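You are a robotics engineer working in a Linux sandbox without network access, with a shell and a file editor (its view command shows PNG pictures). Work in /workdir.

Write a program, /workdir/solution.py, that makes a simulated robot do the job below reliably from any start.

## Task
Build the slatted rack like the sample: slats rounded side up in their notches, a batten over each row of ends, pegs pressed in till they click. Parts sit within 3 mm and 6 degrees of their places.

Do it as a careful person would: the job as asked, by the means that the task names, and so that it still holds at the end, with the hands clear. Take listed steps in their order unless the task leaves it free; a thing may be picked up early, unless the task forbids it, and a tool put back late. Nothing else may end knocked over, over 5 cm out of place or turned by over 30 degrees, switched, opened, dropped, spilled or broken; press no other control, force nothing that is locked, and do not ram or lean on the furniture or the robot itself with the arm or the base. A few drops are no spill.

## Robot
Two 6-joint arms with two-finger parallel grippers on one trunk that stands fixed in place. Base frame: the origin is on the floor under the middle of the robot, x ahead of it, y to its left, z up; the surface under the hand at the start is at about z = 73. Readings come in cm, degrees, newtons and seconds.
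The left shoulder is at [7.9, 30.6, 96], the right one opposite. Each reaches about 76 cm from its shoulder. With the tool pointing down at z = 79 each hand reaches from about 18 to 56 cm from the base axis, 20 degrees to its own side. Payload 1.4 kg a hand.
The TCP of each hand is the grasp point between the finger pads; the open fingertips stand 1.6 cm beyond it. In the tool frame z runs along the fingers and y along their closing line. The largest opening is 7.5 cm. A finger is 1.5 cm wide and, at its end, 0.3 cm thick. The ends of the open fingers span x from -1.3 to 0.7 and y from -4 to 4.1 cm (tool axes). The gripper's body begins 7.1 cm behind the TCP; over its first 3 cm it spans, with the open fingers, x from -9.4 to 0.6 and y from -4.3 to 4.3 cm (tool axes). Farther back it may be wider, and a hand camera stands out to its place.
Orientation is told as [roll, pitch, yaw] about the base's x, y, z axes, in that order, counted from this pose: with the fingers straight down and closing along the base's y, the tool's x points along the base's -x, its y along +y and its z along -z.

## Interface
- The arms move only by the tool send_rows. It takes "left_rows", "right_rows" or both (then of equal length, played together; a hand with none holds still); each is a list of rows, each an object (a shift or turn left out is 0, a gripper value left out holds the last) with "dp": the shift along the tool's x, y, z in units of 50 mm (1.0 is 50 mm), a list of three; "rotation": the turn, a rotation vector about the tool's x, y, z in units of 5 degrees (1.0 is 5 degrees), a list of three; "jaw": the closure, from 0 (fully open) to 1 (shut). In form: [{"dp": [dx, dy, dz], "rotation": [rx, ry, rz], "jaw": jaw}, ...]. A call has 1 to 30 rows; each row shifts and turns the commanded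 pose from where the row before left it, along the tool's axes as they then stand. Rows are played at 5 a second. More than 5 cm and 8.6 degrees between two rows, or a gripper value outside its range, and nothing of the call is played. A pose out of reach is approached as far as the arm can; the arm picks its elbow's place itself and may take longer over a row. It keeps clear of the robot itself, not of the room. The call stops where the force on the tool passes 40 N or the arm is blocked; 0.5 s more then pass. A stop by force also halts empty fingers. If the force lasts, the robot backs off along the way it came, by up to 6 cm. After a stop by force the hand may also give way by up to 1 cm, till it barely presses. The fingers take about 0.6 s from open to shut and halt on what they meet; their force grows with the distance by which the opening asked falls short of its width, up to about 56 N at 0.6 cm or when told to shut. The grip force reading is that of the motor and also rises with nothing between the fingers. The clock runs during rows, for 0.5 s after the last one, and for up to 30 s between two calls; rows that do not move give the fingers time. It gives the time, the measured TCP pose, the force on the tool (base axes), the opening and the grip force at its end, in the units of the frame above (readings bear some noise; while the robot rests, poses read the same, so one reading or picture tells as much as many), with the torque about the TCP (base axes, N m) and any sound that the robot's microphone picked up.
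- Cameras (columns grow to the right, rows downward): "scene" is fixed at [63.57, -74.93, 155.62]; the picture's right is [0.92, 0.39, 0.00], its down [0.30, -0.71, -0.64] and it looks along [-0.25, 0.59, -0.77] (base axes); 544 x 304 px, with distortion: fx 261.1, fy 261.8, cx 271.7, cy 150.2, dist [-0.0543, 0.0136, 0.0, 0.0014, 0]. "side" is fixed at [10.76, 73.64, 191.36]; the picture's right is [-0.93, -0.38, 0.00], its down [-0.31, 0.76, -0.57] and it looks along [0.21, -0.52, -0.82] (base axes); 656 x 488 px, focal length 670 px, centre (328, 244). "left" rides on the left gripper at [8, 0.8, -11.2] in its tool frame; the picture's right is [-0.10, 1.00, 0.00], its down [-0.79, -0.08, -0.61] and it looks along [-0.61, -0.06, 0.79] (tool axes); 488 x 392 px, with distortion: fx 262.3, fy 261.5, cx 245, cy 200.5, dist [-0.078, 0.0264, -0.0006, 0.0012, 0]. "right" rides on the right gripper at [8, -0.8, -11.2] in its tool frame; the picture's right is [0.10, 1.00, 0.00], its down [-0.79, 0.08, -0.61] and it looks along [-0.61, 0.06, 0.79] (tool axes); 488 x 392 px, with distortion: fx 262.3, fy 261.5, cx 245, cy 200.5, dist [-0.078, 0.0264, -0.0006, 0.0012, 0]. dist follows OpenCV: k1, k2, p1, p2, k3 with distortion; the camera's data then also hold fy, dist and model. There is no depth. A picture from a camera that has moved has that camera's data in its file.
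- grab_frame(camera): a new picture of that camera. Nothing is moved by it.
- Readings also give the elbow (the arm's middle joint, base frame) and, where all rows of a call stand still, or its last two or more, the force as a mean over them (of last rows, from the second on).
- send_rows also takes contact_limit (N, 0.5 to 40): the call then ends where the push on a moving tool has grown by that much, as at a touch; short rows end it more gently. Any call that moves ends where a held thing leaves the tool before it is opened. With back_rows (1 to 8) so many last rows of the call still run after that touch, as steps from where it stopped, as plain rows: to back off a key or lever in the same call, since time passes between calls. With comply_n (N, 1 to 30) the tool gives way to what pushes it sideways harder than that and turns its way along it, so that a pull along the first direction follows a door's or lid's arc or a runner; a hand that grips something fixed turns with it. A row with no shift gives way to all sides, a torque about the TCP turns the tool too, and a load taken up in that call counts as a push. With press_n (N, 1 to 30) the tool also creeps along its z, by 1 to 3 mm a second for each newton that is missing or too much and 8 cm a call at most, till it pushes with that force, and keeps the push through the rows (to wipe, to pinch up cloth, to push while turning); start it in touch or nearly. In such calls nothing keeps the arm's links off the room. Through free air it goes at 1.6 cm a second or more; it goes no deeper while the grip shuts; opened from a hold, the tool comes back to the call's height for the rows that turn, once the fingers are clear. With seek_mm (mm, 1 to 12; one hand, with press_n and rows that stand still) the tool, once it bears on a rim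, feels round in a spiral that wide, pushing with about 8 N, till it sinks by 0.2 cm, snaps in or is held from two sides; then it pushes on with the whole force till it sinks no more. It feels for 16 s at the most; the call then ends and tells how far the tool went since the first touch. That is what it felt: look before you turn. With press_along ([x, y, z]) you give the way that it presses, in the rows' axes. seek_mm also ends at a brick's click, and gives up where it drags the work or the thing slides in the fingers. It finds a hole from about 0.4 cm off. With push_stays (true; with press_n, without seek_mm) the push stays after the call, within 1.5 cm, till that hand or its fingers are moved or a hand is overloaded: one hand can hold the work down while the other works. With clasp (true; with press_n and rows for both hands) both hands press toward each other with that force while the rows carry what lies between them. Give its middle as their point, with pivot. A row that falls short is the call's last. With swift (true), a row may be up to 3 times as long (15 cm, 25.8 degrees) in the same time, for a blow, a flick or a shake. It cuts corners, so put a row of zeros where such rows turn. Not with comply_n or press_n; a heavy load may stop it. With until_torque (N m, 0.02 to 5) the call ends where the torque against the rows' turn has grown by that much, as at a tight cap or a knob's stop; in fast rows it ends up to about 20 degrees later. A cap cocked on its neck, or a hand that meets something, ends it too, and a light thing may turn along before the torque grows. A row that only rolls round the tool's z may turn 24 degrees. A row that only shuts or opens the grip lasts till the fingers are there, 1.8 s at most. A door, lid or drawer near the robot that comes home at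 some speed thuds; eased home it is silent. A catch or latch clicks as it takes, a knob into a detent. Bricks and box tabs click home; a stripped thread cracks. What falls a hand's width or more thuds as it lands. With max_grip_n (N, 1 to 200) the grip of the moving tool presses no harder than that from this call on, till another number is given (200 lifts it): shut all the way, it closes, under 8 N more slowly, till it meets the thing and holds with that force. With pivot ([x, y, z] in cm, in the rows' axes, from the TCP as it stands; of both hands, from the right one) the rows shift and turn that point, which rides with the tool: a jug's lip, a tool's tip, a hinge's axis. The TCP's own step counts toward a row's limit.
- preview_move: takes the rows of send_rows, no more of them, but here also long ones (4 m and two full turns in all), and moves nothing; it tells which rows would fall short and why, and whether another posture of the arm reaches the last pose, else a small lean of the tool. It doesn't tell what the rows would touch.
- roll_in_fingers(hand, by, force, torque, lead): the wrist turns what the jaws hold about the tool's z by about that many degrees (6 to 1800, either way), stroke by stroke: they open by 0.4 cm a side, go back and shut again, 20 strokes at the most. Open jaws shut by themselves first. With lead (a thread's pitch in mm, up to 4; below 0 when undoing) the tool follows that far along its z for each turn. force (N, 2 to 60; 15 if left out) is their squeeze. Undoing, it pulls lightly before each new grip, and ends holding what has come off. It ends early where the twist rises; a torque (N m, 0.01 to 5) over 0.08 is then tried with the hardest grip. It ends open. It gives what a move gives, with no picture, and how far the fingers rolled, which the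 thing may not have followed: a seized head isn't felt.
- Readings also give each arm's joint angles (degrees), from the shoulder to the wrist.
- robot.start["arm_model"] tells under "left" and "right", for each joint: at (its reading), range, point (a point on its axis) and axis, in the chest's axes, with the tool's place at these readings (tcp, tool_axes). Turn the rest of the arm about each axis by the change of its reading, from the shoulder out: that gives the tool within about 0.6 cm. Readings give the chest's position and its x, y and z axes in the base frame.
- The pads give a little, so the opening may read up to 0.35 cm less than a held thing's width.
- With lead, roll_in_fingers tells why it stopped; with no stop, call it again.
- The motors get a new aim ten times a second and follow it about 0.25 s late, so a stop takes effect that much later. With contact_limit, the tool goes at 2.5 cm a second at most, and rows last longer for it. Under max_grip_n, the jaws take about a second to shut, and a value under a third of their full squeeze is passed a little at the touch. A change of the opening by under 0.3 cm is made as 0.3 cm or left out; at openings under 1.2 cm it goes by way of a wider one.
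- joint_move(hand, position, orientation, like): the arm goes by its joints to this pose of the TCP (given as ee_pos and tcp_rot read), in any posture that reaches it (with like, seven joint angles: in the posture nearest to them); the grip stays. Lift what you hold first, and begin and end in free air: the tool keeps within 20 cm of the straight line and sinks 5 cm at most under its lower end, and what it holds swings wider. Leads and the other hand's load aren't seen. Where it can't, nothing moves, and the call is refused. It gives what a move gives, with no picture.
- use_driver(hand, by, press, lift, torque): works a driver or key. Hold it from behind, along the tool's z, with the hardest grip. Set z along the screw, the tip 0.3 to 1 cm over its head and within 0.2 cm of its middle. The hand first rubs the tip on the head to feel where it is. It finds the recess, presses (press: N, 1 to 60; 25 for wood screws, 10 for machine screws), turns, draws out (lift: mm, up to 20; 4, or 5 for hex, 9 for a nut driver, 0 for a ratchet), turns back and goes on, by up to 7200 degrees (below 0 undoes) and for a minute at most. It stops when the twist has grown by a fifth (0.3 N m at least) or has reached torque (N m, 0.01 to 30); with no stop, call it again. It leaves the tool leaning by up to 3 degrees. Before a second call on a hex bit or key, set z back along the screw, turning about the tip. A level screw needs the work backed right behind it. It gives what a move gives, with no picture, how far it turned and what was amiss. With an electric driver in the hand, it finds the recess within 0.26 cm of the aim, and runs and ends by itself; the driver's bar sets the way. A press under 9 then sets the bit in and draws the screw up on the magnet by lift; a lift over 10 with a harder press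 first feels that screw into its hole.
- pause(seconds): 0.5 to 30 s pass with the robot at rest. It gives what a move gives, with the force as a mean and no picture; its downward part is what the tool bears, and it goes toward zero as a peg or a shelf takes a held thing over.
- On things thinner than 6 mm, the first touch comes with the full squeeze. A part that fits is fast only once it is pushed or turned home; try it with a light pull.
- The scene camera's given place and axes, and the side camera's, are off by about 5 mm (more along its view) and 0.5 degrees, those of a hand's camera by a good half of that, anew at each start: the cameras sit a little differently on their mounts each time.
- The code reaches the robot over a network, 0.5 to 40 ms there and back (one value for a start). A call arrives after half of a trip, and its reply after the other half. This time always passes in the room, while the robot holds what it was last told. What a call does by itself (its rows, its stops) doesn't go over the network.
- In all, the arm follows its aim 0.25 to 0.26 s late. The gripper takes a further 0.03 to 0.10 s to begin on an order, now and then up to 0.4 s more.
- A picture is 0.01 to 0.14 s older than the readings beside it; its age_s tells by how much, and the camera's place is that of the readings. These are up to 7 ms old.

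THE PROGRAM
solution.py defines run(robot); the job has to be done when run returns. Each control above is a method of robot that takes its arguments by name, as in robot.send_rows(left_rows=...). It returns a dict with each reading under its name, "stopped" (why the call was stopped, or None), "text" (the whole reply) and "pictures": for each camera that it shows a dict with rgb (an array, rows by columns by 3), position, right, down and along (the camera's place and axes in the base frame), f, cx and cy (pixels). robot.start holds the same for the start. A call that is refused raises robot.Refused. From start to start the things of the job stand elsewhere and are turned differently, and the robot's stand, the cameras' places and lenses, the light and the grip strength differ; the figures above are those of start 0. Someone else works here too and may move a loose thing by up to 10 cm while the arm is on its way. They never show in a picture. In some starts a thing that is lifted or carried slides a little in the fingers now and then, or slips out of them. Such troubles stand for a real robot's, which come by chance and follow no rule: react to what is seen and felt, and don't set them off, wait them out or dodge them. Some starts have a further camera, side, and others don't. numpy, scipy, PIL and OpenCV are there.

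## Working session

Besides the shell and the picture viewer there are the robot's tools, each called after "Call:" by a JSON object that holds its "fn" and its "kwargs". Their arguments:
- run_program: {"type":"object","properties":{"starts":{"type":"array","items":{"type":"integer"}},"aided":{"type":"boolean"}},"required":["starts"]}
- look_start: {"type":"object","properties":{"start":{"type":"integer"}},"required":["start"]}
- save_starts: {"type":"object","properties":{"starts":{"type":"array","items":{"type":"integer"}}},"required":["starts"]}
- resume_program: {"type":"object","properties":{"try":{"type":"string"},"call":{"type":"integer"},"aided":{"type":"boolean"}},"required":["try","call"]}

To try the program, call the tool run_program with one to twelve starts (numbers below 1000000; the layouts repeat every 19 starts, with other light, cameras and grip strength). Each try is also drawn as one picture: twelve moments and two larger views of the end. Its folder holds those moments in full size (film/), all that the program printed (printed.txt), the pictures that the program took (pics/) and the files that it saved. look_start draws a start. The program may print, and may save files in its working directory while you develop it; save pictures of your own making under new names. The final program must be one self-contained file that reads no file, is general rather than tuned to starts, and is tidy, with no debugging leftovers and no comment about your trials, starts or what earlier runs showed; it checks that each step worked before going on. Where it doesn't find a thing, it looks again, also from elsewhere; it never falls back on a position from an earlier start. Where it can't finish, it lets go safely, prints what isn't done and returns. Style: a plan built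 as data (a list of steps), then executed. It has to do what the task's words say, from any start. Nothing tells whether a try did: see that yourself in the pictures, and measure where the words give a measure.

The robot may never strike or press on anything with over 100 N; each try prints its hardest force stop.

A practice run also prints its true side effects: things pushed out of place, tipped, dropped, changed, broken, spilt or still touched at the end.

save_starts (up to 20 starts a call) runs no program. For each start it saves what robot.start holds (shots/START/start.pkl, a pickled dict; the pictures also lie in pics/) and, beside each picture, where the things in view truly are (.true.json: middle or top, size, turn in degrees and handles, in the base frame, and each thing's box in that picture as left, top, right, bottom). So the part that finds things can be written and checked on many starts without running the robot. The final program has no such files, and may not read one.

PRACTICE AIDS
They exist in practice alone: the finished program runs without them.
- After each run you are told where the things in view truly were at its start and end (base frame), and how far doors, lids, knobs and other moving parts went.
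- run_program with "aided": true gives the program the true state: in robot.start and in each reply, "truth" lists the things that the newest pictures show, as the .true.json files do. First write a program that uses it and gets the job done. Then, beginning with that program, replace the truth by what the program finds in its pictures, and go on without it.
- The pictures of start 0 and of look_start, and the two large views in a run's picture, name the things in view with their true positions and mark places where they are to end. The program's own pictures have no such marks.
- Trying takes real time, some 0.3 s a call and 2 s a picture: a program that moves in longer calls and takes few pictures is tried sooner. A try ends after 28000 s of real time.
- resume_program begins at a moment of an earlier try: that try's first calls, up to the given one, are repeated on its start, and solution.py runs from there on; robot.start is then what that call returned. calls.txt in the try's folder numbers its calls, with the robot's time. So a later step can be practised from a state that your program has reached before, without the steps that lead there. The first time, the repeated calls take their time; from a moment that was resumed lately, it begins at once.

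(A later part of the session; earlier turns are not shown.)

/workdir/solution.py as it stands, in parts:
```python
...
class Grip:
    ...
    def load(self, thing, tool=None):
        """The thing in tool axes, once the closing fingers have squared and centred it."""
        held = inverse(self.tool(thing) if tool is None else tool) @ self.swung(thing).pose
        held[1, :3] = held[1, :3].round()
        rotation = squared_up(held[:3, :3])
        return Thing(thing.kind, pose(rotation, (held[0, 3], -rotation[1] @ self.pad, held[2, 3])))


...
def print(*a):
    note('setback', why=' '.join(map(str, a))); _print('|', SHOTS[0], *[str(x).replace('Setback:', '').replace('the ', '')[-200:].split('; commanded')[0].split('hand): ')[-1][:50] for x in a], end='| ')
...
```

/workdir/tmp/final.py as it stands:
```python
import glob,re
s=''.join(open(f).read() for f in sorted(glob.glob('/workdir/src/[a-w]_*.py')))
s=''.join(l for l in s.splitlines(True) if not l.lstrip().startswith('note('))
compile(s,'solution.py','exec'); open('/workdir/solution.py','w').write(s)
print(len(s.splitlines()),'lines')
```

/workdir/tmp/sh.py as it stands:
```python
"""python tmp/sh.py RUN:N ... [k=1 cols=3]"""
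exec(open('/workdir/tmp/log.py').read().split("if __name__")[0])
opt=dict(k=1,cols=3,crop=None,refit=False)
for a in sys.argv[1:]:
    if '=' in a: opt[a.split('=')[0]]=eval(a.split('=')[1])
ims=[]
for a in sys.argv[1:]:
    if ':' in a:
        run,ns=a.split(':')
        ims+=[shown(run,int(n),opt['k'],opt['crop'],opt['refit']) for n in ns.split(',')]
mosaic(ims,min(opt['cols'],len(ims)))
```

Call:
{"fn": "run_program", "kwargs": {"starts": [66,67,71]}}

```text
start 66: the program ran to its end; ended at 197 s after 128 calls; force stops 0; side effects: none; picture: runs/051_start66/film.png
truly, at the start (base frame, cm): notched rack frame middle [53.3, -1.5, 74.5], turned -93.0 degrees; wide green slat middle [61.8, 21.7, 73.6], turned -77.0 degrees; narrow pale slat middle [40.8, 45.1, 73.6], turned -118.0 degrees; narrow pale slat middle [46.7, 37.5, 73.6], turned -89.0 degrees; narrow pale slat middle [39.7, 29.6, 73.6], turned -104.0 degrees; wide green slat middle [50.5, -31.3, 73.6], turned -91.0 degrees; narrow pale slat middle [38.2, 22.0, 73.6], turned -98.0 degrees; narrow pale slat middle [51.5, -23.6, 73.6], turned -93.0 degrees; narrow pale slat middle [52.5, -27.3, 73.6], turned -92.0 degrees; wide green slat middle [52.0, -39.7, 73.6], turned -91.0 degrees; dark batten middle [31.0, -0.1, 73.5], turned -95.0 degrees; dark batten middle [39.2, -6.2, 73.5], turned -90.0 degrees; wooden peg middle [48.2, -46.2, 73.9], turned 18.0 degrees; wooden peg middle [36.8, -44.2, 73.9], turned -59.0 degrees; wooden peg middle [28.2, -26.3, 73.7], turned 81.0 degrees; wooden peg middle [30.9, -42.5, 73.7], turned 35.0 degrees
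truly, at the end (base frame, cm): notched rack frame middle [53.3, -1.6, 74.5], turned -94.0 degrees; wide green slat middle [61.8, 21.7, 73.6], turned -77.0 degrees; narrow pale slat middle [40.8, 45.1, 73.6], turned -118.0 degrees; narrow pale slat middle [46.7, 37.5, 73.6], turned -89.0 degrees; narrow pale slat middle [39.7, 29.6, 73.6], turned -104.0 degrees; wide green slat middle [49.0, -29.6, 73.6], turned -89.0 degrees; narrow pale slat middle [38.2, 22.0, 73.6], turned -98.0 degrees; narrow pale slat middle [49.1, -37.7, 73.6], turned -89.0 degrees; narrow pale slat middle [52.7, -11.6, 75.4], turned -94.0 degrees; wide green slat middle [52.5, -14.9, 75.4], turned -94.0 degrees; dark batten middle [31.0, -0.1, 73.5], turned -95.0 degrees; dark batten middle [39.2, -6.2, 73.5], turned -90.0 degrees; wooden peg middle [48.2, -46.2, 73.9], turned 18.0 degrees; wooden peg middle [36.8, -44.2, 73.9], turned -59.0 degrees; wooden peg middle [28.2, -26.3, 73.7], turned 81.0 degrees; wooden peg middle [30.9, -42.5, 73.7], turned 35.0 degrees
[stock 18: 15+0] roll0@20 roll0@27 roll0@34 pale slat right 22 flip | 35 there is no room to turn pale slat over| roll0@37 green slat right 22 flip | 38 there is no room to turn green slat over|

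start 67: the program ran to its end; ended at 265 s after 148 calls; force stops 0; side effects: none; picture: runs/051_start67/film.png
truly, at the start (base frame, cm): notched rack frame middle [46.9, 4.5, 74.5], turned -89.0 degrees; wide green slat middle [33.3, 31.2, 73.6], turned -93.0 degrees; narrow pale slat middle [56.8, 41.4, 73.6], turned -60.0 degrees; narrow pale slat middle [35.7, 41.8, 73.6], turned -71.0 degrees; narrow pale slat middle [60.5, 30.6, 73.6], turned -84.0 degrees; wide green slat middle [44.5, -27.6, 73.6], turned -96.0 degrees; narrow pale slat middle [54.1, 49.2, 73.6], turned 90.0 degrees; narrow pale slat middle [47.7, -16.9, 73.6], turned -94.0 degrees; narrow pale slat middle [42.4, -23.1, 73.6], turned -87.0 degrees; wide green slat middle [46.2, -35.2, 73.6], turned 83.0 degrees; dark batten middle [26.0, 3.9, 73.5], turned -95.0 degrees; dark batten middle [32.3, 3.9, 73.5], turned -92.0 degrees; wooden peg middle [26.6, -38.4, 73.9], turned -127.0 degrees; wooden peg middle [22.8, -32.8, 73.9], turned 55.0 degrees; wooden peg middle [44.1, -42.0, 73.7], turned -20.0 degrees; wooden peg middle [23.7, -25.7, 73.7], turned -63.0 degrees
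truly, at the end (base frame, cm): notched rack frame middle [46.9, 4.4, 74.5], turned -89.0 degrees; wide green slat middle [33.3, 31.2, 73.6], turned -93.0 degrees; narrow pale slat middle [56.8, 41.4, 73.6], turned -60.0 degrees; narrow pale slat middle [35.7, 41.8, 73.6], turned -71.0 degrees; narrow pale slat middle [60.5, 30.6, 73.6], turned -84.0 degrees; wide green slat middle [37.0, -30.3, 73.6], turned -41.0 degrees; narrow pale slat middle [54.1, 49.2, 73.6], turned 90.0 degrees; narrow pale slat middle [44.0, -18.4, 73.6], turned -91.0 degrees; narrow pale slat middle [47.1, -5.7, 75.4], turned -89.0 degrees; wide green slat middle [47.2, -9.0, 75.4], turned 91.0 degrees; dark batten middle [26.0, 3.9, 73.5], turned -95.0 degrees; dark batten middle [32.3, 3.9, 73.5], turned -92.0 degrees; wooden peg middle [26.6, -38.4, 73.9], turned -127.0 degrees; wooden peg middle [22.8, -32.8, 73.9], turned 55.0 degrees; wooden peg middle [44.1, -42.0, 73.7], turned -20.0 degrees; wooden peg middle [23.7, -25.7, 73.7], turned -63.0 degrees
[stock 18: 15+0] roll0@20 roll0@27 roll0@34 pale slat right 22 flip | 35 there is no room to turn pale slat over| roll0@37 green slat right 22 flip roll180@40 | 40 held thing left tool|

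start 71: the program ran to its end; ended at 289 s after 156 calls; force stops 0; side effects: none; picture: runs/051_start71/film.png
truly, at the start (base frame, cm): notched rack frame middle [51.8, 3.8, 74.5], turned -91.0 degrees; wide green slat middle [51.1, 26.9, 73.6], turned -91.0 degrees; narrow pale slat middle [41.7, 41.5, 73.6], turned -102.0 degrees; narrow pale slat middle [51.5, 37.0, 73.6], turned -90.0 degrees; narrow pale slat middle [56.8, 32.4, 73.6], turned 99.0 degrees; wide green slat middle [59.7, -32.5, 73.6], turned -85.0 degrees; narrow pale slat middle [36.3, 28.2, 73.6], turned 168.0 degrees; narrow pale slat middle [52.1, -19.4, 73.6], turned -106.0 degrees; narrow pale slat middle [50.9, -28.0, 73.6], turned -90.0 degrees; wide green slat middle [54.4, -42.5, 73.6], turned 112.0 degrees; dark batten middle [31.0, 0.0, 73.5], turned -90.0 degrees; dark batten middle [36.8, 0.0, 73.5], turned -90.0 degrees; wooden peg middle [27.6, -26.5, 73.9], turned 36.0 degrees; wooden peg middle [26.6, -13.1, 73.9], turned 121.0 degrees; wooden peg middle [42.2, -41.6, 73.7], turned -109.0 degrees; wooden peg middle [32.9, -20.8, 73.7], turned 35.0 degrees
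truly, at the end (base frame, cm): notched rack frame middle [51.8, 3.8, 74.5], turned -91.0 degrees; wide green slat middle [51.1, 26.9, 73.6], turned -91.0 degrees; narrow pale slat middle [41.7, 41.5, 73.6], turned -102.0 degrees; narrow pale slat middle [51.5, 37.0, 73.6], turned -90.0 degrees; narrow pale slat middle [56.8, 32.4, 73.6], turned 99.0 degrees; wide green slat middle [60.7, -25.1, 73.6], turned -85.0 degrees; narrow pale slat middle [36.3, 28.2, 73.6], turned 168.0 degrees; narrow pale slat middle [46.6, -22.2, 73.6], turned -91.0 degrees; narrow pale slat middle [51.7, -6.3, 75.4], turned -91.0 degrees; wide green slat middle [51.6, -9.6, 75.4], turned 89.0 degrees; dark batten middle [31.0, 0.0, 73.5], turned -90.0 degrees; dark batten middle [36.8, 0.0, 73.5], turned -90.0 degrees; wooden peg middle [27.6, -26.5, 73.9], turned 36.0 degrees; wooden peg middle [26.6, -13.1, 73.9], turned 121.0 degrees; wooden peg middle [42.2, -41.6, 73.7], turned -109.0 degrees; wooden peg middle [32.9, -20.8, 73.7], turned 35.0 degrees
[stock 18: 15+0] roll0@20 roll0@27 roll0@34 pale slat right 22 flip roll180@37 roll0@39 | 39 a pale slat lay off its flat side| | 40 green slat is not where it was|
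```

```bash
cd /workdir && python tmp/log.py 051_start67 list 38 41 send setback 2>/dev/null | sed -E 's/\["(left|right) joints allow[^]]*\]"\]?//' | cut -c1-170; echo; python tmp/log.py 051_start71 list 35 37 send 2>/dev/null | sed -E 's/\["(left|right) joints allow[^]]*\]"\]?//' | cut -c1-110; python tmp/sh.py 051_start67:39,40 051_start71:36,37,38,39 cols=3 2>/dev/null
```

```text
38 send right 30 t183.1 [ 37.6  -21.05  87.34] o1.87 F[-0.9, 0.5, -0.2] 
38 send right 25 t188.6 [ 41.79 -23.66  90.2 ] o1.87 F[-0.2, 0.6, -0.8] 
38 send right 3 t190.4 [ 41.79 -23.67  90.19] o1.94 F[-0.6, 0.4, 0.7] 
38 send right 30 t197.2 [ 39.57 -32.38  82.73] o1.97 F[-0.5, 0.4, 1.3] 
38 send right 17 t201.1 [ 38.91 -34.31  74.71] o1.94 F[0.3, -0.8, 1.6] 
38 send right 3 t202.4 [ 39.31 -34.42  74.75] o3.33 F[1.1, -0.3, 2.0] 
38 send right 9 t204.7 [ 39.28 -34.38  79.23] o3.37 F[-0.9, 0.9, -1.1] 
38 send right 30 t211.5 [ 37.41 -34.5   79.05] o3.37 F[-0.6, -0.6, -0.1] 
38 send right 7 t213.4 [ 38.59 -34.14  79.31] o3.37 F[1.2, 0.2, -0.8] 
39 send right 3 t216.6 [ 39.22 -33.2   77.07] o3.37 F[0.4, -0.9, 1.3] 
40 send right 8 t218.8 [ 39.13 -33.29  75.12] o3.37 F[0.5, 0.9, 1.2] 
40 send right 3 t219.9 [ 38.93 -33.25  74.67] o3.37 F[-1.4, -0.3, 3.7] 
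40 send right 3 t221.2 [ 38.98 -33.23  74.67] o1.9 F[-1.1, -0.7, 4.3] 
40 send right 8 t223.4 [ 39.02 -33.24  78.93] o1.9 F[0.5, -0.4, -0.5] 
40 send right 30 t230.4 [ 35.92 -27.86  83.54] o1.9 F[-0.1, 0.6, -0.1] 
40 send right 30 t236.9 [ 39.47 -22.71  88.86] o1.9 F[0.1, 0.1, 0.4] 
40 send right 16 t240.6 [ 41.57 -23.62  89.79] o1.9 F[-0.4, -0.5, 0.1] 
40 send right 3 t242.4 [ 41.56 -23.63  89.79] o1.94 F[-0.5, 0.8, -0.1] 
40 send right 30 t249.0 [ 39.83 -32.2   83.74] o1.97 F[0.5, -0.2, 6.8] 
40 send right 15 t252.2 [ 38.91 -34.14  75.68] o0.0 F[-0.2, 0.8, 1.5] , 'stopped in row 13 (right hand): the held thing left the tool; the commanded pose is now the measu
40 setback why=stopped in row 13 (right hand): the held thing left the tool; the commanded pose is now the measured one
40 send right 3 t253.3 [ 38.91 -34.12  75.68] o0.0 F[-0.2, 0.1, -0.9] 
40 send right 3 t254.7 [ 38.92 -34.13  75.68] o1.39 F[-0.3, -0.3, 0.1] 
40 send right 23 t262.9 [ 28.96 -35.94  99.18] o1.39 F[-0.5, -0.4, -0.7] 
40 send left 2 t264.5 [28.87 35.97 99.09] o7.51 F[-0.8, 1.0, -1.2] 

35 send right 30 t170.4 [ 43.25 -16.26  88.68] o1.19 F[-2.7, 0.6, -0.4] 
35 send right 20 t174.9 [ 48.14 -19.6   90.03] o1.19 F[-1.3, 0.4, 0.3] 
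35 send right 3 t176.8 [ 48.09 -19.64  89.99] o1.24 F[-2.1, 1.4, -0.6] 
35 send right 30 t183.4 [ 48.22 -28.52  84.1 ] o1.3 F[0.0, -2.4, 4.0] 
35 send right 17 t187.3 [ 48.29 -30.28  74.74] o1.24 F[-0.4, 0.6, 0.9] 
35 send right 3 t188.7 [ 48.24 -30.25  74.66] o2.65 F[1.2, -0.8, -0.9] 
35 send right 8 t190.8 [ 48.36 -30.26  78.96] o2.65 F[-0.4, 0.9, -1.4] 
35 send right 30 t197.7 [ 47.06 -30.9   78.87] o2.65 F[1.2, -1.2, 0.0] 
35 send right 7 t199.6 [ 48.13 -30.31  79.2 ] o2.65 F[1.0, -0.8, -0.9] 
36 send right 3 t200.9 [ 48.39 -30.38  76.99] o2.65 F[-0.1, 0.3, 1.6] 
37 send right 8 t203.2 [ 48.11 -30.62  74.93] o2.65 F[0.0, -0.3, 0.3] 
37 send right 3 t204.3 [ 48.11 -30.61  74.53] o2.67 F[-1.5, 0.8, 2.4] 
37 send right 3 t205.7 [ 48.03 -30.59  74.53] o1.19 F[-2.4, -0.6, 1.0] 
37 send right 9 t208.0 [ 47.88 -30.59  78.7 ] o1.19 F[-1.9, 0.9, -0.8] 
37 send right 30 t215.1 [ 43.86 -35.55  88.68] o1.19 F[-0.4, -0.2, 0.6] 
37 send right 14 t218.4 [ 45.74 -32.29  89.88] o1.19 F[-1.4, -1.5, 1.2] 
37 send right 3 t220.3 [ 45.6  -32.29  89.9 ] o1.24 F[-1.2, -0.6, 0.2] 
37 send right 30 t226.9 [ 43.38 -22.6   81.93] o1.27 F[-1.0, 0.3, 1.6] 
37 send right 16 t230.6 [ 42.76 -21.67  74.75] o1.27 F[1.5, 0.4, 1.3] 
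37 send right 3 t231.9 [ 42.76 -21.63  74.63] o2.67 F[0.6, -0.1, -0.3] 
37 send right 9 t234.3 [ 42.79 -21.62  79.22] o2.67 F[0.1, -0.3, -0.8] 
37 send right 30 t241.0 [ 41.57 -21.38  79.15] o2.67 F[-0.7, 0.3, -0.1] 
37 send right 7 t242.9 [ 42.76 -21.8   79.32] o2.67 F[1.5, 0.0, -0.5] 
```

View /workdir/tmp/a.png

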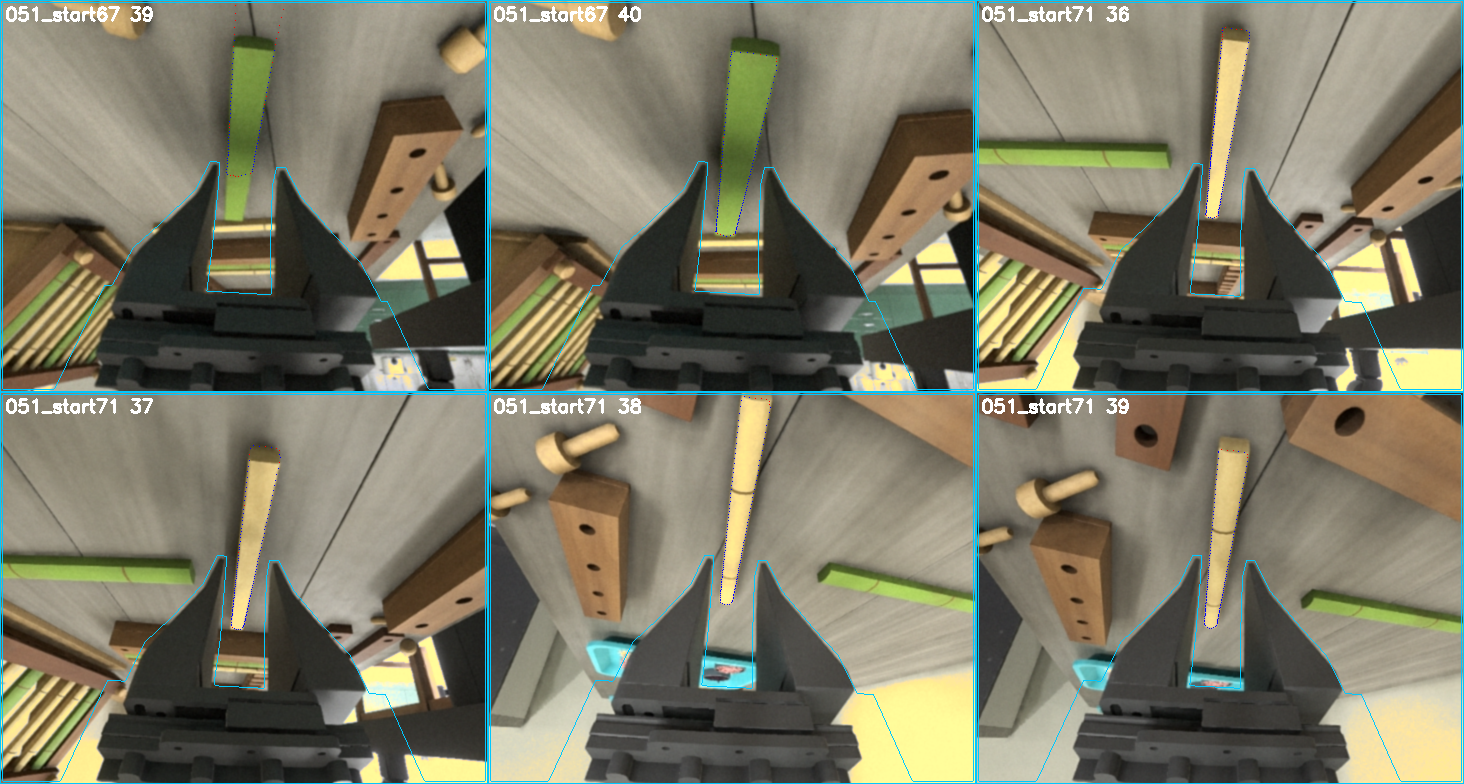

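```bash
cd /workdir && python - <<'E'
import pickle,glob,re
for d in sorted(glob.glob('runs/050_*')):
    L=pickle.load(open(d+'/log.pkl','rb'))
    n=sum(bool(re.search('heard:.*(snap|click)',' '.join(e['text']))) for e in L if e['tag']=='send')
    print(d[-2:],'clicks',n,[(e['clicked'],int(e['force']),e['most']) for e in L if e['tag']=='home'])
E
OMP_NUM_THREADS=1 python tmp/dry.py 2 5 7 12 17 2>&1 | cut -c1-200 | tail -12; python tmp/final.py; awk 'length>100' solution.py | wc -l; python -m pyflakes solution.py 2>/dev/null | head; grep -n "note(" solution.py | head -3
```

```text
62 clicks 0 []
63 clicks 4 [(True, 18, 32), (True, 15, 32), (True, 15, 27), (True, 15, 27)]
64 clicks 0 []
65 clicks 4 [(True, 18, 32), (True, 18, 28), (True, 15, 31), (True, 21, 28)]
66 clicks 4 [(True, 21, 32), (True, 15, 24), (True, 21, 28), (True, 18, 27)]
67 clicks 4 [(True, 15, 32), (False, 32, 32), (True, 12, 32), (True, 12, 28), (True, 21, 29)]
68 clicks 4 [(True, 18, 32), (True, 18, 32), (True, 15, 26), (True, 15, 26)]
69 clicks 4 [(True, 18, 32), (True, 21, 32), (True, 15, 27), (True, 18, 26)]
70 clicks 4 [(True, 21, 32), (True, 21, 32), (True, 15, 27), (True, 18, 26)]
71 clicks 4 [(True, 15, 32), (True, 21, 32), (True, 18, 28), (True, 18, 28)]
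74 clicks 0 []
78 clicks 4 [(True, 15, 32), (True, 24, 32), (False, 27, 27), (True, 12, 26), (True, 15, 27)]
2 (15): (4) (2) (2) r-30/2:25q135 r-39/7:25q66 [r-10,0/6] ~l-30/5 [r38,0/6] ~r-39/0 (11) r-39/1:30q71 l-30/6:31q89 (11) 24s
5 (15): (8) (2) (2) (2) (1) r30/5:32q88 [r10,0/1] l-39/0:32q121 [r38,0/46] ~l-39/16 [r-10,0/1] ~r-39/0 (11) r-39/1:28q68 l30/5:29q79 (11) 25s
7 (15): [l42,25/8] (4) (2) (2) r30/5:32q104 r-30/8:17q71 P10:32q102 [r-10,0/26] [l-10,0/1] ~l-39/0 [r30,0/2] ~r-39/0 (9) r-39/1:28q76 l-39/1:30q66 (10) 36s
12 (15): [l42,25/44] [r12,0/31] (8) (4) (4) (2) (1) r30/7:32q90 l30/7:32q90 [l10,0/2] ~l-39/0 [r-10,0/1] ~r-39/0 (11) r-39/1:27q67 l-39/1:27q67 (11) 36s
17 (15): r-39/6:22q138 P10:32q102 [r-10,0/1] l-39/0:32q138 [r-10,0/9] ~l-39/4 [r-10,0/1] ~r-39/0 (8) r-39/1:30q66 l30/5:31q77 (9) 29s
2451 lines
0
```

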